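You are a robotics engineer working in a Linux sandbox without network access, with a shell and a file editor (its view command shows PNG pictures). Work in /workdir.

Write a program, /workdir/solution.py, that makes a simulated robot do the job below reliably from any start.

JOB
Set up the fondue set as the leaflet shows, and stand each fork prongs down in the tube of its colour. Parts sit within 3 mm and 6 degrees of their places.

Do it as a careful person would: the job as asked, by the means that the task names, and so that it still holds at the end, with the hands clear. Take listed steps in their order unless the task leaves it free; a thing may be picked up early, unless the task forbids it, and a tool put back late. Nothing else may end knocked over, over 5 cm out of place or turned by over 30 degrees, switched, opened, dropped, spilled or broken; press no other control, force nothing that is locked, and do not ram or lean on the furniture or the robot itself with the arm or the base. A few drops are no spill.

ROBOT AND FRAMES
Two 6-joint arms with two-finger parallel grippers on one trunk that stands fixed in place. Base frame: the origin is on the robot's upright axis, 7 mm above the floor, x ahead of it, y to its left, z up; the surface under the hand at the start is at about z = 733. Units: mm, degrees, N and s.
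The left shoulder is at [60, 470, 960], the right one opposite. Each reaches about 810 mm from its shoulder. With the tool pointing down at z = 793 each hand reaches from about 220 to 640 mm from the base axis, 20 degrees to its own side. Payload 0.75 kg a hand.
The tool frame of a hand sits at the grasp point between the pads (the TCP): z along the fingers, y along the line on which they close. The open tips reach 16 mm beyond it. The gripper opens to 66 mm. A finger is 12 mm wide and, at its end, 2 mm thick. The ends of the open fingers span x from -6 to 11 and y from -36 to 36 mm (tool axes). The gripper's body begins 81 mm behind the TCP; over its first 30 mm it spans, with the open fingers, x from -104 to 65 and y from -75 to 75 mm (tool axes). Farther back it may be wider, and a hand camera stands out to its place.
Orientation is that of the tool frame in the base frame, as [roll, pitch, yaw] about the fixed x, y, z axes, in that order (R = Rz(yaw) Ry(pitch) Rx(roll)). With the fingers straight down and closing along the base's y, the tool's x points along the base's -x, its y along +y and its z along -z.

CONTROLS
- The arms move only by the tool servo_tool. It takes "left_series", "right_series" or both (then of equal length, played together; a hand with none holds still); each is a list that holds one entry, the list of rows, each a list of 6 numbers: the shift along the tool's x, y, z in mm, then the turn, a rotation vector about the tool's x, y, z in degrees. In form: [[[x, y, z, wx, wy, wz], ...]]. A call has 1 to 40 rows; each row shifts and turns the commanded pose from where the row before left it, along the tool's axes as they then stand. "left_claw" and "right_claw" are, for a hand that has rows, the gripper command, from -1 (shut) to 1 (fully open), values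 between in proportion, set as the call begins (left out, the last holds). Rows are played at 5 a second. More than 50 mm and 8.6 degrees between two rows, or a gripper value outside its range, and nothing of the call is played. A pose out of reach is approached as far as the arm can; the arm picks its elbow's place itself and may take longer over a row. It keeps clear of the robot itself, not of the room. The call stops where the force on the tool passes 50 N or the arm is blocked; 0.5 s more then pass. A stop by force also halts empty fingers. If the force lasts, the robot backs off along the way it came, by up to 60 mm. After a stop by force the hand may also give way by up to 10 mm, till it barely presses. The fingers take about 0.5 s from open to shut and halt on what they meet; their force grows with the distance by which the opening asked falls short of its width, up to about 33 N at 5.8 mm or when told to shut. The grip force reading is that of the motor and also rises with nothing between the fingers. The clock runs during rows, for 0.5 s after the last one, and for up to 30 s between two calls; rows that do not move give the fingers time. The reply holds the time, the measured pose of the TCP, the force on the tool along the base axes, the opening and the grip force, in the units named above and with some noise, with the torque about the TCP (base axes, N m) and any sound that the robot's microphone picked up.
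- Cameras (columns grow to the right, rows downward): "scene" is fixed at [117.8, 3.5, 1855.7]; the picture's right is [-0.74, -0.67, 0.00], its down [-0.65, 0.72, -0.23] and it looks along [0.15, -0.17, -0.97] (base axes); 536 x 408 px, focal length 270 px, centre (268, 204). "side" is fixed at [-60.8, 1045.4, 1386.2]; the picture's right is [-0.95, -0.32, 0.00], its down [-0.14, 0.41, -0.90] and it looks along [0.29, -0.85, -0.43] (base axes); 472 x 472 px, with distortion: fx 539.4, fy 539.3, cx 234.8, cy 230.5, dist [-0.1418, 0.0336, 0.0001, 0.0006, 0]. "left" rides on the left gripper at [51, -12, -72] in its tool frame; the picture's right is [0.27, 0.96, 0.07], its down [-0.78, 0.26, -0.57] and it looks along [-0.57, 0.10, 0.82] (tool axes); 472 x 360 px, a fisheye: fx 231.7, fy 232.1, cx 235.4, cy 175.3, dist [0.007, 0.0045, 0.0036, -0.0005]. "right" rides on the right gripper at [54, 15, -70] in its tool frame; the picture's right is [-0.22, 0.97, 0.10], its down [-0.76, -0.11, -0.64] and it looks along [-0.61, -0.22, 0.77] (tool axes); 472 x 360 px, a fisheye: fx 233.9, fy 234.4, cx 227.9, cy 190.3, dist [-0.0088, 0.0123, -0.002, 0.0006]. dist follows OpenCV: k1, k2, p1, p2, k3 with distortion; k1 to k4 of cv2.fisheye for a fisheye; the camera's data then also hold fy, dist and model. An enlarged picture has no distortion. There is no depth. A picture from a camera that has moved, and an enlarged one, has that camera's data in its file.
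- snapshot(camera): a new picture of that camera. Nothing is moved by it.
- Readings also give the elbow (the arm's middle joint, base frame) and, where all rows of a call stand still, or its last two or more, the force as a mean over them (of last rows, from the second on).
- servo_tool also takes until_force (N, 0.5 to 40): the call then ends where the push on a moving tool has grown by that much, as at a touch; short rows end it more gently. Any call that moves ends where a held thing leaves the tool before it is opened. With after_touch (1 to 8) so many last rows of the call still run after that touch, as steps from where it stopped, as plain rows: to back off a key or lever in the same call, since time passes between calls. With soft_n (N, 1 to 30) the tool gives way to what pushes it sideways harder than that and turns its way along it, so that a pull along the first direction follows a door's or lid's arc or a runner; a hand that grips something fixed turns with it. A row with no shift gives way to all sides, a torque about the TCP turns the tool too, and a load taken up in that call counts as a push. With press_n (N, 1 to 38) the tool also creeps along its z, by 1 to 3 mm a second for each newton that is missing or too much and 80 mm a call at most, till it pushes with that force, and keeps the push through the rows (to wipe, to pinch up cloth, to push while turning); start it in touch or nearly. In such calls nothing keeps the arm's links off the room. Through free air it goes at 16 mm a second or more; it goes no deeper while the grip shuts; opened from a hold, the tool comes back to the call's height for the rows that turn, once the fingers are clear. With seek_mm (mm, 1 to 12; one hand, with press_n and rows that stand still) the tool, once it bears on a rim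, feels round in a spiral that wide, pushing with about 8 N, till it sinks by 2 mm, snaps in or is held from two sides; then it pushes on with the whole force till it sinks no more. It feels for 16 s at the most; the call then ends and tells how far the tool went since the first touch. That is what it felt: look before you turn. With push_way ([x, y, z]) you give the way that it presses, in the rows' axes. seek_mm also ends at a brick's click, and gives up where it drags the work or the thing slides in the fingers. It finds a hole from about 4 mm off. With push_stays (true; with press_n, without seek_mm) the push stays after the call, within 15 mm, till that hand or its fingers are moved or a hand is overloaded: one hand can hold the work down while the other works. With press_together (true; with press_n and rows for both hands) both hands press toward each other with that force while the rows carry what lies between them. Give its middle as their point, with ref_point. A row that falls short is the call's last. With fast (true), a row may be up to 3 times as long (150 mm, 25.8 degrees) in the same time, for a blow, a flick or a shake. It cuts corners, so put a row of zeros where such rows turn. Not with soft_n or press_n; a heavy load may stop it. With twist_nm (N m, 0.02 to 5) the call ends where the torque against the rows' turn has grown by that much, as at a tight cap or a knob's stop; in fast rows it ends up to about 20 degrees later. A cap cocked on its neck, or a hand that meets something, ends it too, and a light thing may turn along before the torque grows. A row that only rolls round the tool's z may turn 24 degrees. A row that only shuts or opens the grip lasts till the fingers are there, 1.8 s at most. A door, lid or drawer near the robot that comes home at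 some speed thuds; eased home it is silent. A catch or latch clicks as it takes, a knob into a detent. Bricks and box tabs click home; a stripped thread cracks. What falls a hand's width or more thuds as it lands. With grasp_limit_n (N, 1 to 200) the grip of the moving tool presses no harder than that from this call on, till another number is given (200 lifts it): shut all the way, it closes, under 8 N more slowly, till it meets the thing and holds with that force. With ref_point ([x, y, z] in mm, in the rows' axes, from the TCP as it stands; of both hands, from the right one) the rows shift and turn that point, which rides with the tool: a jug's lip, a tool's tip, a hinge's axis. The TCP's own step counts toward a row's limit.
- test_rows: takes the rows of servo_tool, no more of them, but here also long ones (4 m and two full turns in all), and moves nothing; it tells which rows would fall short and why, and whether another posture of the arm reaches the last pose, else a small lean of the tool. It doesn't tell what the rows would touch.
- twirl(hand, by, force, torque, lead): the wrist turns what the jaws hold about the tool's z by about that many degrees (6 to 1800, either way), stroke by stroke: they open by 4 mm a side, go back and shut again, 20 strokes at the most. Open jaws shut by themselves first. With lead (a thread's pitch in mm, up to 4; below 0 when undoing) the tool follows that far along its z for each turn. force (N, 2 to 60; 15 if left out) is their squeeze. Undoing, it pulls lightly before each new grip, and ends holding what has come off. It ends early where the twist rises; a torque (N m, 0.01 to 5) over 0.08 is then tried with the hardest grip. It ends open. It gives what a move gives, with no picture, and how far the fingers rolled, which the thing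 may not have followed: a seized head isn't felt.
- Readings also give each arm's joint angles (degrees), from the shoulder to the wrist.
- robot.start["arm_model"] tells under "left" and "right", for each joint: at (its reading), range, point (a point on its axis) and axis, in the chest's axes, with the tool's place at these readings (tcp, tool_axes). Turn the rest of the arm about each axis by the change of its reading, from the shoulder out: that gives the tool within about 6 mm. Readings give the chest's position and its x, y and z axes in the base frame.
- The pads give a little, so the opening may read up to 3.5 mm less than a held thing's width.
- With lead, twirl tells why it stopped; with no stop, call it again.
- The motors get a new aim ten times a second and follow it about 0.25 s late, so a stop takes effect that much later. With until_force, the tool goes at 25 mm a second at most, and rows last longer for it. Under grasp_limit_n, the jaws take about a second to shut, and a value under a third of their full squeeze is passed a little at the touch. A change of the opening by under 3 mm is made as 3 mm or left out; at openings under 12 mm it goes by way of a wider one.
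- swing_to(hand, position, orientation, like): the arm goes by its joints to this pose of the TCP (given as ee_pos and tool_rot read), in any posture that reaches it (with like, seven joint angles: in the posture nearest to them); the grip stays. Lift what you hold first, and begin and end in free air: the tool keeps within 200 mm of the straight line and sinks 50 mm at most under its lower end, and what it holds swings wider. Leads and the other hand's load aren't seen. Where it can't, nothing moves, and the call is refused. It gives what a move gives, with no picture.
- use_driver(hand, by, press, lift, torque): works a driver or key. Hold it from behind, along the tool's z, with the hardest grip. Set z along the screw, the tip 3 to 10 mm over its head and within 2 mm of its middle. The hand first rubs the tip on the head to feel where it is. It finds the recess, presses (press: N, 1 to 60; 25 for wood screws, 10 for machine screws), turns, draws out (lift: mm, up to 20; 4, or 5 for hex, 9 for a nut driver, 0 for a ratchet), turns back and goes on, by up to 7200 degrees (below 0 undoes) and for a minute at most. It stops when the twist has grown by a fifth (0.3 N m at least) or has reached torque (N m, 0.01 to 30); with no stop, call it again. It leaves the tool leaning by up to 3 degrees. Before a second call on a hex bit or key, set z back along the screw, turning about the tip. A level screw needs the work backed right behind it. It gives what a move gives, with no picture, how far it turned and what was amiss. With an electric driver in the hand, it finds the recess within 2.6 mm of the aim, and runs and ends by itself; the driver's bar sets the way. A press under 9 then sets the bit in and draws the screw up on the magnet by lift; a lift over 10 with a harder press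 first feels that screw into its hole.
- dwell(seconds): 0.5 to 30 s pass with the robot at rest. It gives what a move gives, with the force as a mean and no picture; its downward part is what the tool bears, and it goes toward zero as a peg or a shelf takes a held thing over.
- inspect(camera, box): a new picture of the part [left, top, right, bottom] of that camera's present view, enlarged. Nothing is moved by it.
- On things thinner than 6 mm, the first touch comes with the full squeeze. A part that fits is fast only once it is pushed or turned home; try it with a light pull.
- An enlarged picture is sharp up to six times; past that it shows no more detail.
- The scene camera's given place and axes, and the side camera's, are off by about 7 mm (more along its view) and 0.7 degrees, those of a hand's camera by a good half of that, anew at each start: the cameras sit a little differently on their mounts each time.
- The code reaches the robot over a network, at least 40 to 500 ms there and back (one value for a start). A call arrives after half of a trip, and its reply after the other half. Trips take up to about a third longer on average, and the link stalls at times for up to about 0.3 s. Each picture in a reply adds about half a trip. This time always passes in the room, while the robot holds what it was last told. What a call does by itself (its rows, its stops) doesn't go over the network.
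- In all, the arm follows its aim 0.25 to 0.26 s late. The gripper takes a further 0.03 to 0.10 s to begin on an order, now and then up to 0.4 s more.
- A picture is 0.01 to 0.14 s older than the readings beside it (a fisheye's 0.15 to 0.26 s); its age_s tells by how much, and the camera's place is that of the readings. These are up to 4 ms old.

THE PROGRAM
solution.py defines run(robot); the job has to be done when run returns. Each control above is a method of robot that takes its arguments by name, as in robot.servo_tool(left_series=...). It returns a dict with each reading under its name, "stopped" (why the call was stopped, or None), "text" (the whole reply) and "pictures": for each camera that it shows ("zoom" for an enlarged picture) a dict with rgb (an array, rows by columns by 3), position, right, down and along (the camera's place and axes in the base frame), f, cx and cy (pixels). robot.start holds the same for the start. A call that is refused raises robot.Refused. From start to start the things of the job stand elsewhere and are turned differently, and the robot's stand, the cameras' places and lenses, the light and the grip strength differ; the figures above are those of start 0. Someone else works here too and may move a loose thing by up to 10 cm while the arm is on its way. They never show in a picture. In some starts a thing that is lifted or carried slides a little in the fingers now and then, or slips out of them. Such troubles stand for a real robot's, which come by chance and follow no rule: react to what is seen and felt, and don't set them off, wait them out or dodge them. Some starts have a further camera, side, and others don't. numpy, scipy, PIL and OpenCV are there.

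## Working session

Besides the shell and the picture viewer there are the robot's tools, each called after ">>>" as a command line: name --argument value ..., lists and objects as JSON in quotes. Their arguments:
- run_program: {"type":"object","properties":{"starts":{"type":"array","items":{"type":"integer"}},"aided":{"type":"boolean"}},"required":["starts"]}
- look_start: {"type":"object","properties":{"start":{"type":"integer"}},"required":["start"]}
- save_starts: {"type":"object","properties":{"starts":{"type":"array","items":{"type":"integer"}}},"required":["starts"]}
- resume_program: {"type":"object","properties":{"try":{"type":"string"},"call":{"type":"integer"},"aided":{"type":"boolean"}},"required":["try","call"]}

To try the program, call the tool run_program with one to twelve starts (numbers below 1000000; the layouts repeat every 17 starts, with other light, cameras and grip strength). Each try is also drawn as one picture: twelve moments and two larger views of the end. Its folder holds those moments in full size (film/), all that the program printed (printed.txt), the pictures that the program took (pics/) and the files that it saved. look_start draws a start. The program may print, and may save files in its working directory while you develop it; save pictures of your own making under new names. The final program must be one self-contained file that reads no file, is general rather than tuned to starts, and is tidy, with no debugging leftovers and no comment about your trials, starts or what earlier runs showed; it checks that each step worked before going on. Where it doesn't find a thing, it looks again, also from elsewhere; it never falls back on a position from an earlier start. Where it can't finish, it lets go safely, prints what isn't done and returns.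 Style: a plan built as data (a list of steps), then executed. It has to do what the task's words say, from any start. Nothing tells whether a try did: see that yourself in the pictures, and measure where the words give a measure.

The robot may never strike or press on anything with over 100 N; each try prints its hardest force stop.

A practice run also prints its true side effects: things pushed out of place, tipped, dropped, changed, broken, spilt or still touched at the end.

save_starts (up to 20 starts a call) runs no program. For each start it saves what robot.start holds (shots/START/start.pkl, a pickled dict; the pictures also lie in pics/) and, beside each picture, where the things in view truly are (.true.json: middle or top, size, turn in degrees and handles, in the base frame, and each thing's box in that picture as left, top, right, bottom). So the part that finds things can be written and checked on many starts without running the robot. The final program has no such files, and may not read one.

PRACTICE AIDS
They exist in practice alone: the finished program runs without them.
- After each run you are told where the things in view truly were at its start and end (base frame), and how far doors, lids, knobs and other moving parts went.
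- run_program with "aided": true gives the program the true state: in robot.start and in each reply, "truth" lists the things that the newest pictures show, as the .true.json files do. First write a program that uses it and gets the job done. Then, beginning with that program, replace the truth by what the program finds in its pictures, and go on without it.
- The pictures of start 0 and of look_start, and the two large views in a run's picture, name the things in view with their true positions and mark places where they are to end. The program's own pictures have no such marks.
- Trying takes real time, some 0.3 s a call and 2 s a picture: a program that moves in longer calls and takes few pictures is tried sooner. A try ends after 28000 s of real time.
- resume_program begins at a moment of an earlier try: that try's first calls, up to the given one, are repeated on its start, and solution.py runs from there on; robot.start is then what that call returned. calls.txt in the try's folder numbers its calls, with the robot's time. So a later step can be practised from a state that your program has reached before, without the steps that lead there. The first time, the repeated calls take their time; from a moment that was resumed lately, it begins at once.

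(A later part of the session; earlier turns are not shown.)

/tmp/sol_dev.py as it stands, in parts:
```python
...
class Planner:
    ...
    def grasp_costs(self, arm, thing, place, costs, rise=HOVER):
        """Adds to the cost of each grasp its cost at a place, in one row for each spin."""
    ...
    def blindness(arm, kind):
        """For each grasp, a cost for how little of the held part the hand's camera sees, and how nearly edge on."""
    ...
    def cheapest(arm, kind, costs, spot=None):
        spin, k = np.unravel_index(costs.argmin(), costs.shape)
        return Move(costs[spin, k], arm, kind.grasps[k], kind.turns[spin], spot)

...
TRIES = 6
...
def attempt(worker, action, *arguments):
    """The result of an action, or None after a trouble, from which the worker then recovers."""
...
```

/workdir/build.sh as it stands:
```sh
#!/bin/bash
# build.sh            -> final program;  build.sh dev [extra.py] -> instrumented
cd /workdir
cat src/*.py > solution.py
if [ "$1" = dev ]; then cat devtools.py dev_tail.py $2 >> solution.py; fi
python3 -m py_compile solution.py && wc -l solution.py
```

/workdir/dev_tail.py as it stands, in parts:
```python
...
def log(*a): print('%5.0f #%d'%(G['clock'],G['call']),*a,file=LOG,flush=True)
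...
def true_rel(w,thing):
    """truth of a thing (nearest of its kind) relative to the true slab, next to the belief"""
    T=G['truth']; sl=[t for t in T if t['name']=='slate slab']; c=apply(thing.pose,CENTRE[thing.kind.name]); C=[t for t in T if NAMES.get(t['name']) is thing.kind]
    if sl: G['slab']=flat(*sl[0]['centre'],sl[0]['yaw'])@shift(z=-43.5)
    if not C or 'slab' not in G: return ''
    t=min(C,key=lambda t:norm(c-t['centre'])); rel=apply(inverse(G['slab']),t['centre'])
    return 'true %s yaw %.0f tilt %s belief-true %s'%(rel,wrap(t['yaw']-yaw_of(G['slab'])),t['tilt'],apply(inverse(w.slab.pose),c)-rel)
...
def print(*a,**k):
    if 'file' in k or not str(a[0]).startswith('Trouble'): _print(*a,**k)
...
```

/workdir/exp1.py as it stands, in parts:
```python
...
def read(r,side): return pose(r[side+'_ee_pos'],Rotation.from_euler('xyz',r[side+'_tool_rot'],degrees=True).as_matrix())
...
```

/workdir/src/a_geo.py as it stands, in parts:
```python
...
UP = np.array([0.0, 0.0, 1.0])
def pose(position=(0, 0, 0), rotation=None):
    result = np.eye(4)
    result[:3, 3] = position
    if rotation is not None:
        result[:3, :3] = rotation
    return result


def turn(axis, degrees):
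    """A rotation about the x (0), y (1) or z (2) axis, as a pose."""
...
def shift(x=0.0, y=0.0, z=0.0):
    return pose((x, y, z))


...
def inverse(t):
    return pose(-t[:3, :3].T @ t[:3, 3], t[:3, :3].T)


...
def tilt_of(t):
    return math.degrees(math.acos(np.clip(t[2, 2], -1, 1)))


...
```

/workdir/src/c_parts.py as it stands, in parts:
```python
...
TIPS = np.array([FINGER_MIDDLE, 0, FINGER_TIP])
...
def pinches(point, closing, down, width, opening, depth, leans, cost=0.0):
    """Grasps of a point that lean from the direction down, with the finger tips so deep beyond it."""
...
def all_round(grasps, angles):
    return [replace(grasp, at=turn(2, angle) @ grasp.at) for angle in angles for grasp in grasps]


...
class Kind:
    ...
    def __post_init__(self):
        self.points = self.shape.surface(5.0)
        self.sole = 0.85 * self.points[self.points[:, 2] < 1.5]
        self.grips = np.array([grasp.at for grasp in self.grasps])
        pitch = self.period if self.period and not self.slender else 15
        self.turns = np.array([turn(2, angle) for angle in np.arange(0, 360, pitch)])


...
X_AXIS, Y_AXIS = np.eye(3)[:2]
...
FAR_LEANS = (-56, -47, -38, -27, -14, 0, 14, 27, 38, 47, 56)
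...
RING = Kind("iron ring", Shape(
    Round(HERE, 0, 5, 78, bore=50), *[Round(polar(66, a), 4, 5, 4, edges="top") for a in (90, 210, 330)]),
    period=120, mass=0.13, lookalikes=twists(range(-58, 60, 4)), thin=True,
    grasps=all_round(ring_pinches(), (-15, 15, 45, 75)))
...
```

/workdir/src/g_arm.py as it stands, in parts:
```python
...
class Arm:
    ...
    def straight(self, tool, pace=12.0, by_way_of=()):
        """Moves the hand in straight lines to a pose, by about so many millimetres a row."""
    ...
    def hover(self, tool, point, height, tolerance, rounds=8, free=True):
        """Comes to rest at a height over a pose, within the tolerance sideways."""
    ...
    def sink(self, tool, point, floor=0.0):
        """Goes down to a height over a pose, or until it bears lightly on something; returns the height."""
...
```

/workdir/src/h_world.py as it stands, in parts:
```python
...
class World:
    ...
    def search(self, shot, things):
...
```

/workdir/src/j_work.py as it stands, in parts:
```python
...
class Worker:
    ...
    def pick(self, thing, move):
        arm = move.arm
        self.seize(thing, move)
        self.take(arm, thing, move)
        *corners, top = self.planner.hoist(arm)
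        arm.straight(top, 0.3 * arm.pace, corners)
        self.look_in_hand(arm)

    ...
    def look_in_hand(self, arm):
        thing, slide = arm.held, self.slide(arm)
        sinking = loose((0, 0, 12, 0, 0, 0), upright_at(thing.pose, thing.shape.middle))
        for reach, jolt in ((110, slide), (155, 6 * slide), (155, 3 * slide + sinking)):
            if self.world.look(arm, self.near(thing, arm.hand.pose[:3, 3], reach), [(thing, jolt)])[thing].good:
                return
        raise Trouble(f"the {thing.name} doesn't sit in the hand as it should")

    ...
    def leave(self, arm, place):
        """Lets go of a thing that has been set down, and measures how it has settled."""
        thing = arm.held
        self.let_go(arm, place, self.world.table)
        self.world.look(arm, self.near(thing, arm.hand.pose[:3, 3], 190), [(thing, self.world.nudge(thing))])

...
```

View /workdir/m.png

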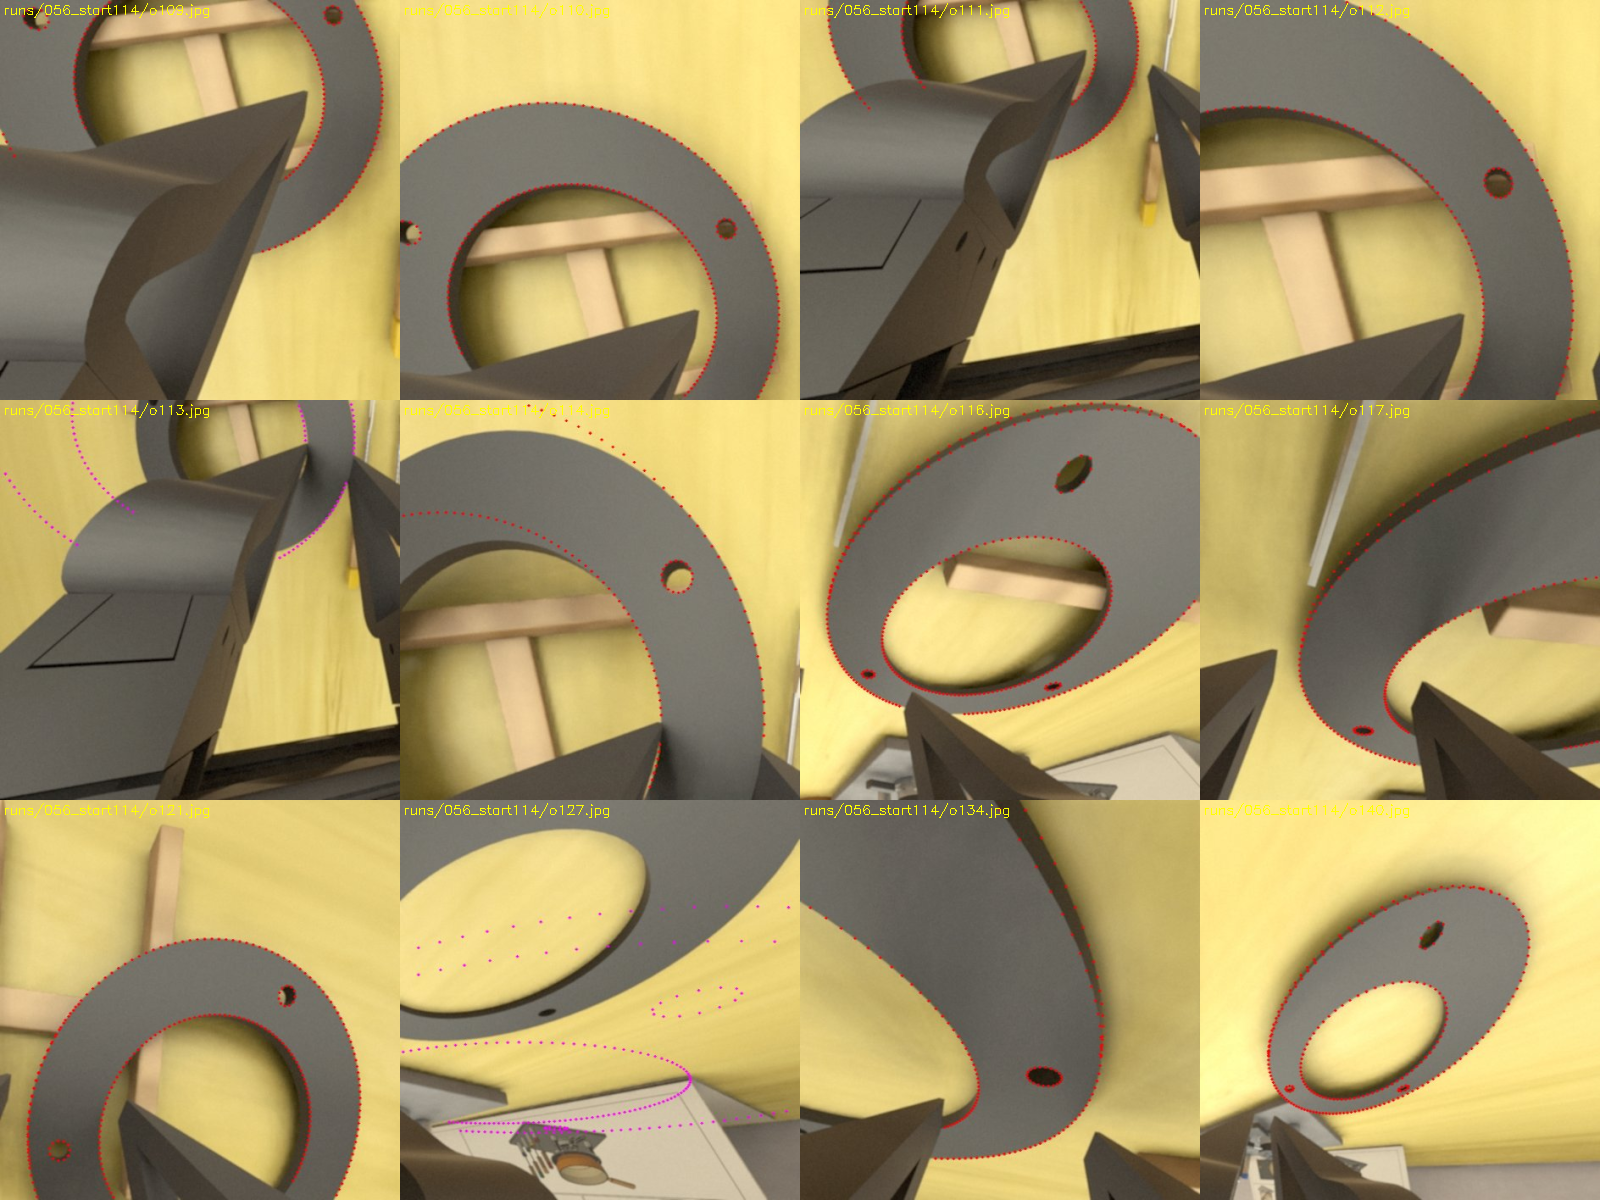

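```bash
cd /workdir && cat > t_sag.py <<'E'
import sys,re,glob
rows=[]
for d in sorted(glob.glob('runs/0[45]*_start*')):
    try: L=open(d+'/log.txt').read().split('\n')
    except: continue
    for i,l in enumerate(L):
        if 'MOVE iron ring' in l:
            g=re.search(r'ring (\w+) cost \S+ grasp (\d+)',l)
            f=None;t=None;tl=[]
            for m in L[i+1:i+70]:
                if 'MOVE' in m or 'TROUBLE' in m or 'DONE' in m: 
                    tl.append('T' if 'TROUBLE' in m else '');break
                k=re.search(r'grip 0 -> (\S+) (\S+)',m)
                if k and f is None: f=(float(k[2]),float(k[1]))
                k=re.search(r'iron ring tilt (\S+) true .* tilt (\d+)',m)
                if k and f: tl.append(k[2])
            if f: rows.append((f[0],d[5:],g[1][0],g[2],' '.join(tl[:4]+tl[-1:])))
            break
rows.sort()
for r in rows[:42]: print(*r)
print(len(rows), [r[0] for r in rows[::10]])
print([r for r in rows[42:] if re.match(r'([4-9]|\d\d)',r[4])])
E
python t_sag.py
```

```text
20.2 053_start70 l 16 3 6 7  
20.7 042_start60 l 8 1 5 7  
21.0 056_start74 l 107 7 0 0 1 1
21.1 056_start114 l 95 18 T T
21.3 053_start74 l 107 7 0 0 0 0
21.8 053_start80 l 147 0 5 7  
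21.9 054_start88 l 60 1 5 7  
22.8 041_start50 l 140 2 7 7  
22.9 054_start84 l 140 0 6 7  
23.0 053_start72 l 136 5 6 7  
23.1 041_start47 l 90 0 6 7  
23.2 055_start95 l 140 0 0 0  
24.1 045_start66 l 107 1 T T
24.2 042_start53 l 5 5 5 8  
24.3 045_start53 l 5 4 6 7  
24.6 042_start55 l 136 1 6 7  
24.9 045_start55 l 13 0 0 0  
25.0 054_start86 l 137 4 6 7  
25.1 041_start44 l 145 6 1 0  
25.3 053_start79 l 60 0 6 7  
25.8 054_start85 l 137 0 6 7  
25.9 045_start58 l 30 2 0 0  
26.0 042_start58 l 30 0 0 0  
26.3 042_start62 l 60 0 5 7  
26.6 054_start93 l 147 1 4 7  
26.8 053_start71 l 60 0 5 7  
28.3 053_start81 l 107 0 6 7  
28.7 055_start100 l 107 0 1 1 1 1
29.0 053_start76 l 147 2 6 7  
29.2 045_start67 l 140 0 7 7  
29.7 042_start61 l 140 1 0 0  
29.7 045_start61 l 145 1 0 0  
29.8 055_start96 l 60 1 6 7  
30.2 041_start48 l 57 T T
30.2 056_start110 l 148 1 6 7  
30.7 056_start115 l 90 0 6 8  
30.9 042_start52 l 137 1 6 7  
31.1 042_start56 l 16 1 6 7  
31.6 045_start69 l 148 4 6 7  
32.2 041_start41 l 30 1 0 0  
32.5 054_start89 l 136 1 6 7  
32.5 055_start99 l 46 0 9 11  
76 [20.2, 23.1, 25.8, 29.7, 32.5, 32.8, 32.9, 33.3]
[(32.8, '045_start59', 'l', '137', '4 6 7  '), (32.9, '053_start73', 'l', '16', '4 5 7  '), (33.2, '042_start59', 'l', '137', '4 6 7  ')]
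```

```bash
cd /workdir && cat src/i_plan.py
```

```text
# ---------------------------------------------------------------------------
# Planning: grasps, places to set a thing down, routes and viewpoints
# ---------------------------------------------------------------------------

AMPLE = 45.0        # more room than this doesn't count
HOVER = 45.0        # how high over a grasp the hand comes and goes
RELEASE = 12.0      # how far the fingers open to let go
REACH = 703.0       # how far from a shoulder the slab's seat may lie
ELBOW_ROOM = 12.0   # how much more room the other arm is given than things are


def room(obstacles, points, radii=0.0):
    """For each row of points, the least room between them and the obstacles (shapes with their poses)."""
    spots, radii = points.reshape(-1, 3), np.broadcast_to(radii, points.shape[:-1]).ravel()
    least, columns = np.full(len(spots), AMPLE), np.ascontiguousarray(spots.T)
    for shape, place in obstacles:
        corners, near = apply(place, shape.corners), np.ones(len(spots), bool)
        for values, low, high in zip(columns, corners.min(0) - AMPLE, corners.max(0) + AMPLE):
            near &= (values + radii > low) & (values - radii < high)
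        if near.any():
            least[near] = np.minimum(least[near], shape.distance(apply(inverse(place), spots[near])) - radii[near])
    return least.reshape(points.shape[:-1]).min(-1)


def crowding(spare):
    return 2.5 * (1 - np.minimum(spare / 14, 1)) ** 2


def cheapest_few(costs, count):
    """The flat indices of the lowest costs, as far as these are finite."""
    return np.argsort(costs, None)[:min(count, np.isfinite(costs).sum())]


def carried(poses, points):
    """The points as they lie for each of the poses."""
    return points @ poses[:, :3, :3].transpose(0, 2, 1) + poses[:, None, :3, 3]


@dataclass
class Move:
    """One pick and place. The thing is gripped as if it were turned by spin, which leaves it as it was."""
    cost: float
    arm: Arm
    grasp: Grasp
    spin: np.ndarray
    spot: np.ndarray        # where it is set down for another grasp, if it can't go to its place at once
    track: tuple = ()       # the places that it passes, if it is dragged there


class Planner:
    def __init__(self, world):
        self.world = world
        self.ground = None

    def mark_ground(self):
        """Notes the outline round the things as they first lie: within it there is surely table."""
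        points = np.vstack([apply(inverse(self.world.table.pose) @ thing.pose, thing.kind.points)
                            for thing in self.world.others() if thing is not self.world.leaflet])
        self.ground = cv2.convexHull(points[:, :2].astype(np.float32))

    def obstacles(self, apart=None):
        return [(thing.shape, thing.pose) for thing in self.world.others(apart)]

    def clearance(self, arm, tools, opening, apart=None, load=None):
        """The room that the arm, with a load at its pose in the hand, has to things and to the table."""
        points, radii = hand_points(round(opening))
        if load:
            points = np.vstack([points, apply(load.local, load.kind.points)])
            radii = np.pad(radii, (0, len(load.kind.points)))
        points, links = carried(tools, points), arm.links_at(tools)
        things, other = self.obstacles(apart), self.world.other_arm(arm).claim()
        around = np.min([room(things + [(MOUNT, HERE)], points, radii), room(things, links, ARM_RADIUS),
                         room(other, points, radii + ELBOW_ROOM), room(other, links, ARM_RADIUS + ELBOW_ROOM)], 0)
        return around, (points[..., 2] - radii).min(1) - self.world.table.pose[2, 3]

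    @staticmethod
    def effort(arm, tools, rise, mass, slack=0.0):
        """The strain at poses of the tool and at a height over them; fingers that don't close level add to it."""
        low, high = arm.joints_for(tools), arm.joints_for(shift(z=rise) @ tools)
        return (np.maximum(strain(low, slack), strain(high, slack + 2))
                + burden(low, mass) + 15 * tools[..., 2, 1] ** 2)

    def grasp_costs(self, arm, thing, place, costs, rise=HOVER):
        """Adds to the cost of each grasp its cost at a place, in one row for each spin."""
        kind = thing.kind
        tools = place @ kind.turns[:, None] @ kind.grips
        costs = costs + self.effort(arm, tools, rise, kind.mass)
        costs[costs > np.sort(costs, 0)[:12][-1]] = np.inf
        openings = np.array([grasp.opening for grasp in kind.grasps])
        for opening in np.unique(openings):
            chosen = np.isfinite(costs) & (openings == opening)
            if chosen.any():
                around, over = self.clearance(arm, tools[chosen], opening, thing)
                around = np.minimum(around, self.clearance(arm, shift(z=rise) @ tools[chosen], opening, thing)[0] - 5)
                points, radii = hand_points(round(opening))
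                own = room([(kind.shape, place)], carried(tools[chosen], points), radii)
                costs[chosen] += np.where((around > 0.2) & (over > -2) & (own > 1),
                                          crowding(around) - 0.7 * np.minimum(over, 0), np.inf)
        return costs

    @staticmethod
    def blindness(arm, kind):
        """For each grasp, a cost for how little of the held part the hand's camera sees, and how nearly edge on."""
        places = np.linalg.inv(kind.grips)
        if kind.slender:
            return 25.0 * ~arm.faces(places[:, :3, 3])
        eye = arm.camera.local[:3, 3]
        shares = np.array([(arm.faces(points) & ~whole_fingers(round(grasp.width)).hides(points, eye)).mean()
                           for grasp, points in zip(kind.grasps, carried(places, thin_out(kind.points, 10)))])
        elevations = unit(carried(kind.grips, eye[None])[:, 0] - kind.points[:, 2].max() * UP)[:, 2]
        return 4 * (1 - shares / shares.max()) ** 2 + 7 * kind.level * np.maximum(1 - elevations / 0.42, 0) ** 2

    def move_for(self, thing, target, rise, shunned=()):
        """The best way to bring a thing to its target, or else to a place from which that can be done."""
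        kind, picks, puts, moves = thing.kind, {}, {}, []
        own = np.array([grasp.cost + 1.5 * sum(grasp is other for other in shunned) for grasp in kind.grasps])
        for arm in self.world.arms:
            picks[arm] = self.grasp_costs(arm, thing, thing.pose, own)
            puts[arm] = self.grasp_costs(arm, thing, target, self.blindness(arm, kind), rise).min(0)
            moves.append(self.cheapest(arm, kind, picks[arm] + puts[arm]))
        if min(move.cost for move in moves) > 6:
            starts, ends = {arm: picks[arm].min(0) for arm in picks}, {arm: puts[arm] + own for arm in puts}
            lies_flat = kind.thin and thing.parent is self.world.table and thing.local[2, 3] < 4
            for spot in self.spots(thing, (starts, ends), 32 if lies_flat else 8):
                onward = 4 + min(self.grasp_costs(arm, thing, spot, ends[arm]).min() for arm in ends)
                for arm, costs in picks.items():
                    usable = np.where(np.isfinite(starts[arm]), onward, np.inf)
                    downs = self.grasp_costs(arm, thing, shift(z=5 * kind.thin) @ spot, usable)
                    moves.append(self.cheapest(arm, kind, costs + downs.min(0), spot))
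                    if lies_flat and tilt_of(spot) > 3:
                        moves += itertools.islice(self.drags(arm, thing, spot, costs[:, None] + downs - RISKY), 1)
        best = min(moves, key=lambda move: move.cost)
        if np.isinf(best.cost):
            raise Trouble(f"there is no way to grip the {thing.name} and to put it in its place")
        return best

    @staticmethod
    def raised(kind, grasp):
        """A grasp of a flat, round thing, turned about the far edge until the near one is well off the table."""
        x, y, _ = apply(grasp.at, TIPS)
        hinge = turn(2, math.degrees(math.atan2(y, x))) @ shift(kind.points[:, 0].min())
        return hinge @ turn(1, -16) @ inverse(hinge) @ grasp.at

    def drags(self, arm, thing, spot, costs):
        """The ways, best first, to drag a raised thing to where it is propped up; costs are for each pair of spins."""
        kind = thing.kind
        firsts, lasts = (place @ kind.turns[:, None] @ kind.grips for place in (thing.pose, spot))
        ways, heights = lasts - firsts[:, None], lasts[..., 2, :3] @ TIPS + lasts[..., 2, 3]
        costs = costs + np.linalg.norm(ways[..., 3], axis=-1) / 80 + 2 * np.linalg.norm(ways[..., 1], axis=-1) ** 2
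        costs[:, (heights < spot[2, 3] + 1) | [grasp.firm for grasp in kind.grasps]] = np.inf
        for bow, index in itertools.product((0, 60, -60, 130, -130), cheapest_few(costs, 6)):
            first, last, k = np.unravel_index(index, costs.shape)
            grasp, start, place = kind.grasps[k], thing.pose @ kind.turns[first], spot @ kind.turns[last]
            end = flat(*place[:2, 3], start[2, 3], yaw_of(place))
            track = (shift(*bow * unit(np.cross((end - start)[:3, 3], UP))) @ blend(start, end, 0.5), end)
            corners = np.array([start, *track]) @ self.raised(kind, grasp)
            tools = np.array([blend(a, b, share) for a, b in zip(corners, corners[1:]) for share in np.r_[1:9] / 8])
            if (arm.allows(arm.joints_for(tools)).all()
                    and room(self.obstacles(thing), carried(tools @ inverse(grasp.at), kind.points[::4])).min() > 3
                    and self.clearance(arm, tools, grasp.width, thing)[0].min() > 3):
                yield Move(costs[first, last, k] + abs(bow) / 60, arm, grasp, kind.turns[first], place, track)

    def slab_move(self):
        """A move that slides the slab nearer, if it lies beyond reach."""
        slab, arms = self.world.slab, self.world.arms
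        places = np.array([HERE, *(polar(45, angle) for angle in range(0, 360, 10))]) @ slab.pose
        reaches = np.min([np.linalg.norm((places @ SEAT - arm.shoulder)[:, :2, 3], axis=1) for arm in arms], 0)
        if reaches[0] < REACH:
            return None
        around = [(thing.shape, thing.pose) for thing in self.world.others(slab) if thing.parent is not slab]
        spot = places[np.argmin(reaches / 10 + crowding(room(around, carried(places, SLAB.points))))]
        return self.slide_for(slab, spot)

    def slide_for(self, thing, spot):
        """The best way, if there is one, to slide a thing to a spot that is close by."""
        own = np.array([grasp.cost for grasp in thing.kind.grasps])
        best = min((self.cheapest(arm, thing.kind, self.grasp_costs(arm, thing, thing.pose, own), spot)
                    for arm in self.world.arms), key=lambda move: move.cost)
        return best if np.isfinite(best.cost) else None

    @staticmethod
    def cheapest(arm, kind, costs, spot=None):
        spin, k = np.unravel_index(costs.argmin(), costs.shape)
        return Move(costs[spin, k], arm, kind.grasps[k], kind.turns[spin], spot)

    def flat_places(self, kind, width):
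        """Poses in which a thing lies on the table."""
        rest, corners = kind.rests[0], self.ground[:, 0]
        period, middle = kind.period if tilt_of(rest) < 45 else 360, apply(rest, kind.shape.middle)
        grid = map(np.arange, corners.min(0), corners.max(0), (15 if width > 50 else 25, 25))
        return [self.world.table.pose @ flat(x, y, 0, yaw) @ shift(*-middle[:2]) @ rest
                for x, y in itertools.product(*grid)
                if cv2.pointPolygonTest(self.ground, (float(x), float(y)), True) > 0.12 * width + 8
                for yaw in np.arange(0, period or 1, 20)]

    @staticmethod
    def propped_places(kind, width, prop, corner):
        """Poses in which a thin round thing leans on a block's edge or corner, so that fingers can reach below it."""
        (*extent, height), radius, outline, places = corner, width / 2, kind.points[:, :2], []
        for middle in itertools.product(range(-240, 241, 10), repeat=2):
            if 13 < radius - norm(np.maximum(np.abs(middle) - extent, 0)) < 36:
                borne = outline[(np.abs(outline + middle) < extent).all(1)]
                x, y = -unit(borne.mean(0))
                slope = height / (radius - (borne @ (x, y)).max())
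                at = flat(*middle, radius * slope, math.degrees(math.atan2(y, x))) @ turn(1, math.degrees(slope))
                places += [prop.pose @ at @ turn(2, yaw) for yaw in np.arange(0, kind.period, 12)]
        return places

    def free_places(self, thing):
        """Poses in which a thing can be set down, and a cost for how tight or awkward each one is."""
        world, kind, corners, found = self.world, thing.kind, self.ground[:, 0], []
        width, points = np.ptp(apply(kind.rests[0], kind.points)[:, :2], axis=0).min(), thin_out(kind.points, 15)
        inward = unit(np.diff(corners, axis=0, append=corners[:1])[:, ::-1] * [-1, 1])
        choices = [(self.flat_places(kind, width), None, RISKY * kind.thin)]
        choices += [(self.propped_places(kind, width, prop, corner), prop, cost)
                    for prop, corner, cost in ((world.slab, SLAB_CORNER, 0), (world.block, BLOCK_CORNER, 6))
                    if kind.thin and prop.located]
        for choice, prop, cost in choices:
            beside = [(other.shape, other.pose) for other in world.others(thing) if other is not prop] + [(MOUNT, HERE)]
            for places in np.array_split(np.reshape(choice, (-1, 4, 4)), len(choice) // 500 + 1):
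                outlines = carried(places, points)
                overhang = ((corners * inward).sum(1) - outlines[..., :2] @ inward.T).max((1, 2), initial=0)
                space = room(beside, outlines)
                if prop:
                    space = np.minimum(space, room(self.obstacles(thing), outlines + 20 * UP))
                costs = cost + 2 * (1 - space / AMPLE) ** 2 + (overhang / 35) ** 2
                keep = (space > 12) & (overhang < 0.3 * width + 4)
                found.append((places[keep], costs[keep]))
        return [np.concatenate(column) for column in zip(*found)]

    def spots(self, thing, moves, count):
        """Free places that promise easy moves, each move given as the costs of the grasps for each arm."""
        kind, (places, bounds) = thing.kind, self.free_places(thing)
        grips = kind.turns[:, None] @ kind.grips
        lying = kind.rests[0] @ grips
        spins, grasps = np.nonzero((lying[..., 2, 2] < -0.3) & (np.abs(lying[..., 2, 1]) < 0.1))
        for move in moves:
            least = np.full(len(places), np.inf)
            for arm, costs in move.items():
                usable = np.isin(grasps, cheapest_few(costs, 16))
                for spin, grasp in zip(spins[usable], grasps[usable]):
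                    efforts = self.effort(arm, places @ grips[spin, grasp], HOVER, kind.mass)
                    least = np.minimum(least, costs[grasp] + efforts)
            bounds += least
        chosen = []
        while len(chosen) < count and np.isfinite(bounds).any():
            chosen.append(places[bounds.argmin()])
            ways = np.linalg.norm(places - chosen[-1], axis=1)
            bounds[ways[:, 3] + 41 * np.linalg.norm(ways[:, :3], axis=1) < 45] = np.inf
        return chosen

    def place_for(self, arm, places, rise, costs=0.0):
        """The place, among these, to which the hand best brings what it holds."""
        tools = places @ inverse(arm.held.local)
        costs = costs + self.effort(arm, tools, rise, arm.held.kind.mass, 4)
        best = cheapest_few(costs, 80)
        if len(best):
            around, over = self.clearance(arm, tools[best], min(arm.opening + RELEASE, WIDEST), arm.held)
            costs = np.where((around > -3) & (over > -14), costs[best] + crowding(around) - np.minimum(over, 0) / 3,
                             np.inf)
            if np.isfinite(costs.min()):
                return places[best[costs.argmin()]]
        raise Trouble(f"the {arm.held.name} can't be put down the way it is held")

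    def hoist(self, arm):
        """The corners of the way on which a hand lifts what it has just gripped. If that is nearly
        too much for the shoulder, the hand is drawn in as soon as the load is off its support."""
        start, thing = arm.hand.pose, arm.held
        low = shift(z=12) @ start
        draws = np.array([shift(*polar(-distance, arm.joints[0] + angle)[:3, 3])
                          for distance in (15, 30, 40) for angle in (0, -25, 25, -50, 50)])
        spare = np.minimum(*[self.clearance(arm, (HERE + share * (draws - HERE)) @ low, arm.opening, thing, thing)[0]
                             for share in (0.5, 1)])
        costs = burden(arm.joints_for(draws @ low), arm.mass) + np.linalg.norm(draws[:, :3, 3], axis=1) / 25
        costs += np.where(spare > 4, crowding(spare), np.inf)
        if costs.min() > burden(arm.joints, arm.mass):
            return [shift(z=HOVER) @ start]
        draw = draws[costs.argmin()]
        return [low, draw @ low, draw @ shift(z=HOVER) @ start]

    @staticmethod
    def ways(arm, goal, shares):
        """Rows of poses from the hand to the goal: by the joints, or for a level load turning about the upright."""
        start = arm.hand.pose
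        path = arm.joints + shares[:, None] * (arm.joints_for(goal) - arm.joints)
        found = [np.array([arm.tool_at(q) for q in path])]
        if arm.held and arm.held.kind.level:
            x, y, z = (np.array([start[:3, 3], goal[:3, 3]]) - arm.shoulder[:3, 3]).T
            first, last = np.c_[np.hypot(x, y), np.degrees(np.arctan2(y, x)), z]
            twist = yaw_of(goal @ inverse(start))
            for angle in (twist - math.copysign(360, twist), twist):
                found.insert(0, np.array([
                    pose((arm.shoulder @ polar(*(first + share * (last - first))))[:3, 3],
                         (turn(2, share * angle) @ blend(start, turn(2, -twist) @ goal, share))[:3, :3])
                    for share in shares]))
        return found

    def doubt(self, arm):
        """By how many millimetres the hand may be off against the things."""
        return math.sqrt(np.trace(self.world.belief.doubt(arm.hand, self.world.slab)[:3, :3]))

    def route(self, arm, goal):
        """Joint readings, one for each row, that lead the hand and its load to the goal with room to spare."""
        steps, wanted, tried = np.linspace(0, 1, 31), min(20 + 1.5 * self.doubt(arm), AMPLE - 1), []
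        timings = [t ** 2 * (3 - 2 * t) for t in (steps, np.clip(1.6 * steps - 0.35, 0, 1))]
        for way in (way for shares in timings for way in self.ways(arm, goal, shares)):
            outward = unit((way[:, :3, 3] - arm.shoulder[:3, 3]) * [1, 1, 0])
            for rise, draw in sorted(itertools.product((0, 25, 55, 95, 150, 220, 300), (0, 60, 140)), key=sum):
                tools = way.copy()
                tools[:, :3, 3] += np.sin(np.pi * steps)[:, None] * (rise * UP - draw * outward)
                path = arm.joints_for(tools)
                if not arm.allows(path).all() or np.abs(np.diff(path, axis=0)).max() > 30:
                    continue
                spare = np.minimum(*self.clearance(arm, tools, max(arm.opening, arm.claw), arm.held, arm.held))
                away = np.linalg.norm(tools[:, None, :3, 3] - tools[[0, -1], :3, 3], axis=2)
                need = np.minimum((spare[[0, -1]] - 1.5 + 0.25 * away).min(1), wanted)
                if (spare >= need).all():
                    return self.paced(arm, tools, path)
                tried.append(((spare - np.minimum(need, 6)).min(), len(tried), tools, path))
        if not tried or max(tried)[0] < 0:
            raise NoWay(f"the {arm.side} arm finds no free way")
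        return self.paced(arm, *max(tried)[2:])

    @staticmethod
    def paced(arm, tools, path):
        gaps = np.array([gap(a, b) for a, b in zip(tools, tools[1:])])
        efforts = np.max([gaps[:, 0], 5.5 * gaps[:, 1], 4.5 * np.abs(np.diff(path, axis=0)).max(1)], 0) / arm.pace
        marks = np.r_[0, np.cumsum(efforts + 1e-6)]
        return np.transpose([np.interp(eased(int(marks[-1]) + 1) * marks[-1], marks, q) for q in path.T])

    def viewpoints(self, arm, points, distances, seen_from=(), apart=None, along=np.zeros(3)):
        """Poses of the hand from which its camera sees the points. The best come first: those that are
        unlike the ones it has had, and that look along a given line."""
        aim = shift(*points.mean(0))
        tools = np.array([aim @ turn(2, heading) @ turn(1, 180 - lean) @ turn(2, roll) @ shift(20, 0, -distance)
                          for lean in (10, 25, 40, 55, 68) for heading in range(0, 360, 20)
                          for roll in range(-120, 121, 40) for distance in distances])
        joints = arm.joints_for(tools)
        costs = strain(joints) + burden(joints, 0) + np.abs(joints - arm.joints).max(1) / 150
        costs += np.linalg.norm(tools[:, :3, 3] - aim[:3, 3], axis=1) / 150
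        costs += 8 * (1 - abs(tools[:, :3, 2] @ along)) ** 2
        for other in seen_from:
            costs += 4 * np.exp(-np.linalg.norm((joints - other) * [1, 1, 1, 1, 1.5, 0.6], axis=1) / 50)
        best = cheapest_few(costs, 150)
        if not len(best):
            return []
        spare = np.minimum(*self.clearance(arm, shift(z=-1.5 * self.doubt(arm)) @ tools[best], arm.claw))
        best, obstacles = best[spare > 30][:60], self.obstacles(apart) + self.world.other_arm(arm).body()
        for k in best:
            eye = (tools[k] @ arm.camera.local)[:3, 3]
            hidden = [shape.hides(apply(inverse(at), points), apply(inverse(at), eye)) for shape, at in obstacles]
            costs[k] += 8 * np.any(hidden, 0).mean()
        return tools[best[np.argsort(costs[best])]]
```

```bash
cd /workdir && cat dev_tail.py; ls runs/056_start114/*.pkl | tr '\n' ' '; cat x_ring2.py | head -50
```

```text
# ======== dev instrumentation ========
import time, traceback, pickle, os
np.set_printoptions(precision=1,suppress=True,linewidth=200)
LOG=open('log.txt','w'); G={'truth':[], 'n':0,'clock':0,'t0':time.time(),'call':0,'shots':[]}
def log(*a): print('%5.0f #%d'%(G['clock'],G['call']),*a,file=LOG,flush=True)
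def watch(n):
    w=G.get('w'); T={t['name']:t for t in G['truth']}
    for name,th in ((('burner cover',w.cover),('burner cup',w.cup),('small caquelon',w.pot),('slate slab',w.cup)) if w else ()):
        if not th.seated: G.pop(name,None)
        elif name in T:
            p=np.r_[T[name]['centre'],T[name]['yaw']]
            if name in G and np.abs(p-G[name]).sum()>0: log('SHIFT',name,p-G[name],n,'since',G[name+'#'])
            G[name]=p; G[name+'#']=G['call']
class Spy:
    def __init__(s,r): s.r=r; s.start=r.start; s.Refused=r.Refused
    def __getattr__(s,n):
        def f(**k):
            r=getattr(s.r,n)(**k); G['call']+=1; G['clock']=r.get('clock',G['clock']); G['reply']=r
            if r.get('truth'): G['truth']=r['truth']; watch(n)
            if r.get('stopped'): log('STOPPED',*[r[s+k] for s in('left','right') if s in r['stopped'] for k in('_wrist_force','_joint angles','_opening')])
            for line in r.get('text','').split('\n'):
                if any(w in line.lower() for w in('sound','thud','click','heard')): log('SOUND',line[:150])
            return r
        return f
def wrapm(cls,name,after=None,before=None):
    old=getattr(cls,name)
    def new(*a,**k):
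        if before: before(*a,**k)
        r=old(*a,**k)
        if after: after(r,*a,**k)
        return r
    setattr(cls,name,staticmethod(new) if isinstance(cls.__dict__[name],staticmethod) else new)
def sd(w,a,b): return np.sqrt(np.diag(w.belief.doubt(a,b)))
def _pre(w,shot,thing,jolt=None,news=True,margin=0): G['pre']=shot.back@thing.pose
def _meas(fit,w,shot,thing,jolt=None,news=True,margin=0):
    G["w"]=w
    if not shot.arm and jolt is None and (thing.parent is w.table or thing.parent is w.slab and fit.length>600): return
    if not hasattr(shot,'n'): G['n']+=1; shot.n=G['n']; shot.out=np.ascontiguousarray((255*(shot.image.rgb[...,::-1]/255.)**.7).astype('u1'))
    if not shot.arm:
        mv=gap(G['pre'],shot.back@thing.pose); G.setdefault('top',[]).append('%s%s %.2f/%d%s'%(thing.name.split()[-1 if not thing.colour else 0][:4],'*'*thing.seated,fit.score,fit.length,' MOVED %.1f %.1f'%mv if sum(mv)>.01 else ''))
        draw(shot.out,w,shot,thing,(0,0,255) if fit.good else (255,0,255)); return
    c=shift(*thing.shape.middle); d=unstep(inverse(G['pre']@c)@fit.at@c)
    log('   pic',shot.n,thing.name,'score %.2f len %d'%(fit.score,fit.length),'d',d,'' if fit.good else 'MISS')
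    if fit.length>0:
        draw(shot.out,w,shot,thing,(0,0,255) if fit.good else (255,0,255)); cv2.imwrite('o%03d.jpg'%shot.n,shot.out,[1,85])
    if KEEP and shot.arm: G['shots'].append(dict(n=shot.n,name=thing.name,kind=thing.kind.name,pic=dict(rgb=shot.image.rgb,f=shot.image.f,cx=shot.image.centre[0]+.5,cy=shot.image.centre[1]+.5),at=shot.back@thing.pose,pre=G['pre'],score=fit.score,hand=shot.back@shot.arm.hand.pose,opening=shot.arm.opening,held=shot.arm.held is thing,table=shot.back@w.table.pose,others=[(t.kind.name,shot.back@t.pose) for t in w.others(thing)]))
KEEP=False
wrapm(World,'measure',_meas,_pre)
def true_rel(w,thing):
    """truth of a thing (nearest of its kind) relative to the true slab, next to the belief"""
    T=G['truth']; sl=[t for t in T if t['name']=='slate slab']; c=apply(thing.pose,CENTRE[thing.kind.name]); C=[t for t in T if NAMES.get(t['name']) is thing.kind]
    if sl: G['slab']=flat(*sl[0]['centre'],sl[0]['yaw'])@shift(z=-43.5)
    if not C or 'slab' not in G: return ''
    t=min(C,key=lambda t:norm(c-t['centre'])); rel=apply(inverse(G['slab']),t['centre'])
    return 'true %s yaw %.0f tilt %s belief-true %s'%(rel,wrap(t['yaw']-yaw_of(G['slab'])),t['tilt'],apply(inverse(w.slab.pose),c)-rel)
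def _look(r,w,arm,points,things,most=2):
    th=things[-1][0]; log('  ',th.name,'tilt %.1f'%tilt_of(th.pose),true_rel(w,th),*(['inhand',th.local[:3,3],'sd',sd(w,th,w.slab)[:3]] if th is arm.held and th.kind is FORK else []))
wrapm(World,'look',_look)
wrapm(World,'find',lambda r,w,sh,se,th:log('find',th.name,(th.middle,round(tilt_of(th.pose)),true_rel(w,th)) if th.located else 'NOT FOUND'))
def _srv(shot,w):
    log('survey',', '.join(G.pop('top',[])))
    if hasattr(shot,'n'): cv2.imwrite('s%03d.jpg'%shot.n,shot.out,[1,80])
wrapm(World,'survey',_srv)
def _ins(r,k,step): log('DONE',step.part.name,'error %.2f'%step.error(),unstep(inverse(step.place)@step.part.local),true_rel(k.world,step.part))
wrapm(Worker,'install',_ins)
wrapm(Worker,'find_mount',lambda f,k,arm:log('mount' if f else 'NOMOUNT',k.world.belief.mean[arm.camera.index]))
wrapm(Worker,'calibrate',lambda r,k,arm:log('calib',arm.side,'off',k.world.belief.mean[arm.offsets],'base',k.world.belief.mean[arm.base.index],'cam',k.world.belief.mean[arm.camera.index],'sd',sd(k.world,arm.hand,k.world.slab)))
wrapm(Planner,'move_for',lambda m,p,th,*a,**k:log('MOVE',th.name,m.arm.side,'cost %.1f'%m.cost,'grasp',[g is m.grasp for g in th.kind.grasps].index(True),'final' if m.spot is None else apply(m.spot,th.shape.middle),'DRAG'*bool(m.track),'real %.0f'%(time.time()-G['t0'])))
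def _str(r,arm,tool,*a,**k): log('     straight err',arm.hand.pose[:3,3]-tool[:3,3],'%.1f'%gap(arm.hand.pose,tool)[1],'open',arm.opening)
wrapm(Arm,'straight',_str)
def _crp(r,arm,tool,point,*a,**k): log('     creep err',apply(arm.hand.pose,point)-apply(tool,point),'%.1f'%gap(arm.hand.pose,tool)[1],'sl',''.join('-0+'[int(round(v))+1] for v in arm.slack),'open',arm.opening)
wrapm(Arm,'creep',_crp)
wrapm(Arm,'grip',lambda r,arm,o,*a,**k:log('   grip',o,'->',arm.opening,G['reply'][arm.side+'_grip_force']))
G['moves']=[]
wrapm(Arm,'regain',None,lambda arm:log('REGAIN',arm.side,arm.friction.mean.T.ravel()))
def _fb(arm,path,free=True): G['mv']=dict(side=arm.side,q0=arm.joints.copy(),goal=path[-1],rows=len(path),free=free,s0=arm.slack.copy())
def _fa(r,arm,path,free=True):
    fr=chain(arm.joints); lev=np.zeros(6)
    if arm.held and arm.mass: m=apply(fr[-1]@arm.held.local,arm.held.shape.middle); lev=np.array([np.cross(m-f[:3,3],UP)@f[:3,k] for f,k in zip(fr,JOINT_AXES)])
    G['moves'].append(dict(G['mv'],q=arm.joints.copy(),cmd=arm.command.copy(),slack=arm.slack.copy(),held=arm.held.kind.name if arm.held and arm.mass else '',lev=lev,F=np.r_[G['reply'][arm.side+'_wrist_force'],G['reply'][arm.side+'_moment']],call=G['call']))
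wrapm(Arm,'follow',_fa,_fb)
wrapm(Worker,'travel',lambda r,k,arm,tool:log('   travel',arm.side,'err',arm.hand.pose[:3,3]-tool[:3,3],'q',np.round(arm.joints).astype(int),'open',arm.opening))
wrapm(Worker,'entered',lambda r,th,t,d:log('   entered',r,'%.1f %.1f'%(apply(th.pose-t,th.kind.sole)[:,2].max(),norm(apply(th.pose-t,d*UP)[:2]))))
wrapm(Arm,'sink',lambda r,arm,tool,point,*a:log('   sink',arm.offset(tool,point)))
wrapm(Arm,'hover',lambda r,arm,tool,point,h,*a,**k:log('   hover',h,arm.offset(tool,point)))
_init=Trouble.__init__
def dump(w,name):
    fr=[w.table,w.overhead]+w.things+[f for a in w.arms for f in(a.base,a.hand,a.camera)]; ix=lambda f:next((i for i,g in enumerate(fr) if g is f),None)
    pickle.dump(dict(mean=w.belief.mean,cov=w.belief.covariance,frames=[(ix(f.parent),f.nominal,getattr(f,'seated',0)) for f in fr],arms=[dict(joints=a.joints,opening=a.opening,claw=a.claw,parked=a.parked,held=ix(a.held)) for a in w.arms],ground=G.get('ground')),open(name,'wb'))
wrapm(Planner,'mark_ground',lambda r,p:G.update(ground=p.ground))
def _ti(s,*a):
    log('TROUBLE',*a); _init(s,*a)
    if 'w' in G: dump(G['w'],'state%d.pkl'%G['call'])
Trouble.__init__=_ti
_run=run
def run(robot):
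    pickle.dump({k:v for k,v in robot.start.items()},open('start.pkl','wb'))
    try: (experiment if 'experiment' in globals() else _run)(Spy(robot))
    except Exception: log(traceback.format_exc()); print(traceback.format_exc()[-160:])
    final(); log('END real %.0f'%(time.time()-G['t0']))
    pickle.dump(G['moves'],open('moves.pkl','wb'))
    if KEEP: pickle.dump(G['shots'],open('shots.pkl','wb'))
_print=print
def print(*a,**k):
    if 'file' in k or not str(a[0]).startswith('Trouble'): _print(*a,**k)
_mk=make_plan
def make_plan(w,t): G['plan']=_mk(w,t); return G['plan']
def final():
    w=G.get('w')
    for st in G.get('plan',[]):
        if st.part: log('FINAL',st.part.name,'tries',st.tries,'error %.2f'%st.error(),true_rel(w,st.part))
wrapm(Planner,'hoist',lambda h,p,arm:len(h)>1 and log('HOIST',h[1][:3,3]-h[0][:3,3],'burden %.1f'%burden(arm.joints,arm.mass)))
wrapm(Arm,'ease',lambda r,arm,tool,point,*a:log('   ease',arm.offset(tool,point)))
def _mc(r,shot,fork,fit,screens):
    if fit.good!=r.good: log('COLOUR',fork.colour,r.good,'score %.2f'%fit.score,'hand' if shot.arm else 'top')
wrapm(World,'by_colour',_mc)
runs/056_start114/moves.pkl runs/056_start114/start.pkl runs/056_start114/state41.pkl runs/056_start114/state518.pkl runs/056_start114/state547.pkl runs/056_start114/state581.pkl runs/056_start114/state615.pkl runs/056_start114/state648.pkl runs/056_start114/state680.pkl runs/056_start114/state703.pkl runs/056_start114/state843.pkl def experiment(robot):
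    k=Worker(robot); w=k.world; plan=make_plan(w,k.prepare())[:3]
    while st:=next_step(plan):
        st.tries+=1; attempt(k,k.install,st); attempt(k,k.look_over); judge(plan)
    a=w.arms[1]; r=w.ring; P=k.planner
    rng=np.random.default_rng(int(abs(robot.start['left_ee_pos'][0]*1000+robot.start['left_ee_pos'][1]*10)))
    RING.handed=False
    own=np.array([g.cost for g in RING.grasps]); picks={a:P.grasp_costs(a,r,r.pose,own)}
    pl,c=P.free_places(r); home=pl[np.argmin(c+np.linalg.norm(pl[:,:2,3]-[320,0],axis=1)/40)]
    m=P.cheapest(a,RING,picks[a][0]+P.effort(a,home@RING.turns[:,None]@RING.grips,HOVER,.13).min(0),picks[a][1])
    k.pick(r,m); k.set_down(a,home@RING.turns); k.park(a); a=w.arms[0]
    def cycle():
        for _ in range(3000):
            ang=rng.uniform(0,360); lean=rng.choice([-40,-25,-12,0,0,12,25,40]); depth=rng.choice([2.7,4,5.5]); sg=rng.integers(2)
            g=all_round(pinches((64,0,2.5),X_AXIS,-UP,28,44,depth,(lean,)),(ang,))[sg]; t=(r.pose@g.at)[None]
            if k.planner.effort(a,t,HOVER,.13)[0]>4: continue
            ar,ov=k.planner.clearance(a,t,44,r)
            if ar[0]>2: break
        g.width=28.5
        log('G ang %.0f lean %d depth %.1f sg %d'%(ang,lean,depth,sg))
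        k.pick(r,Move(0,a,g,HERE,None)); l0=r.local.copy()
        log('G1',a.opening,unstep(l0@g.at))
        p=a.hand.pose.copy()
        a.straight(shift(0,-60,10)@p,26); a.straight(p,26); k.look_in_hand(a)
        log('G2',a.opening,unstep(r.local@g.at))
        k.set_down(a,(home@turn(2,yaw_of(inverse(home)@r.pose)))[None])
    for i in range(14):
        if not r.located: break
        try: cycle()
        except Trouble:
            attempt(k,k.recover); attempt(k,k.look_over)
```

```bash
cd /workdir && cat > x_cock.py <<'E'
def experiment(robot):
    k=Worker(robot); w=k.world
    next(filter(None, (attempt(k, k.prepare) for _ in range(TRIES))), None)
    a=w.arms[0]; r=w.ring; P=k.planner
    def cycle(phi,depth):
        c=turn(1,-phi)[:3,:3]
        RING.grasps=all_round(pinches((64,0,2.5),c@X_AXIS,c@-UP,28,38,depth,FAR_LEANS),(-15,15,45,75)); RING.__post_init__()
        own=np.array([g.cost for g in RING.grasps])+P.blindness(a,RING)
        m=P.cheapest(a,RING,P.grasp_costs(a,r,r.pose,own)); home=r.pose@m.spin
        log('G phi %d depth %.1f cost %.1f'%(phi,depth,m.cost),'y',m.grasp.at[:3,1],'lean cost %.1f'%m.grasp.cost)
        if not np.isfinite(m.cost): return
        k.pick(r,m)
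        def note(t): log(t,a.opening,G['reply']['left_grip_force'],'tilt %.1f'%tilt_of(r.pose),true_rel(w,r))
        note('G1')
        robot.dwell(seconds=15); k.look_in_hand(a); note('G2')
        p=a.hand.pose.copy()
        a.straight(shift(-40,0,50)@p,26); a.straight(p,26); k.look_in_hand(a); note('G3')
        t=home@inverse(r.local); a.hover(t,TIPS,8,3); a.sink(t,TIPS,0); k.leave(a,home)
    for phi,depth in ((20,6),(12,7),(28,5),(16,7),(0,8)):
        if not r.located: break
        try: cycle(phi,depth)
        except Trouble:
            attempt(k,k.recover); attempt(k,k.look_over)
E
./build.sh dev x_cock.py; python - <<'E'
import numpy as np,sys
src=open('/workdir/src/a_geo.py').read()
exec(src)
print(turn(1,-20)[:3,:3]@np.eye(3)[0], turn(1,-20)[:3,:3]@-UP)
E
```

```text
2669 solution.py
[0.93969262 0.         0.34202014] [ 0.34202014  0.         -0.93969262]
```

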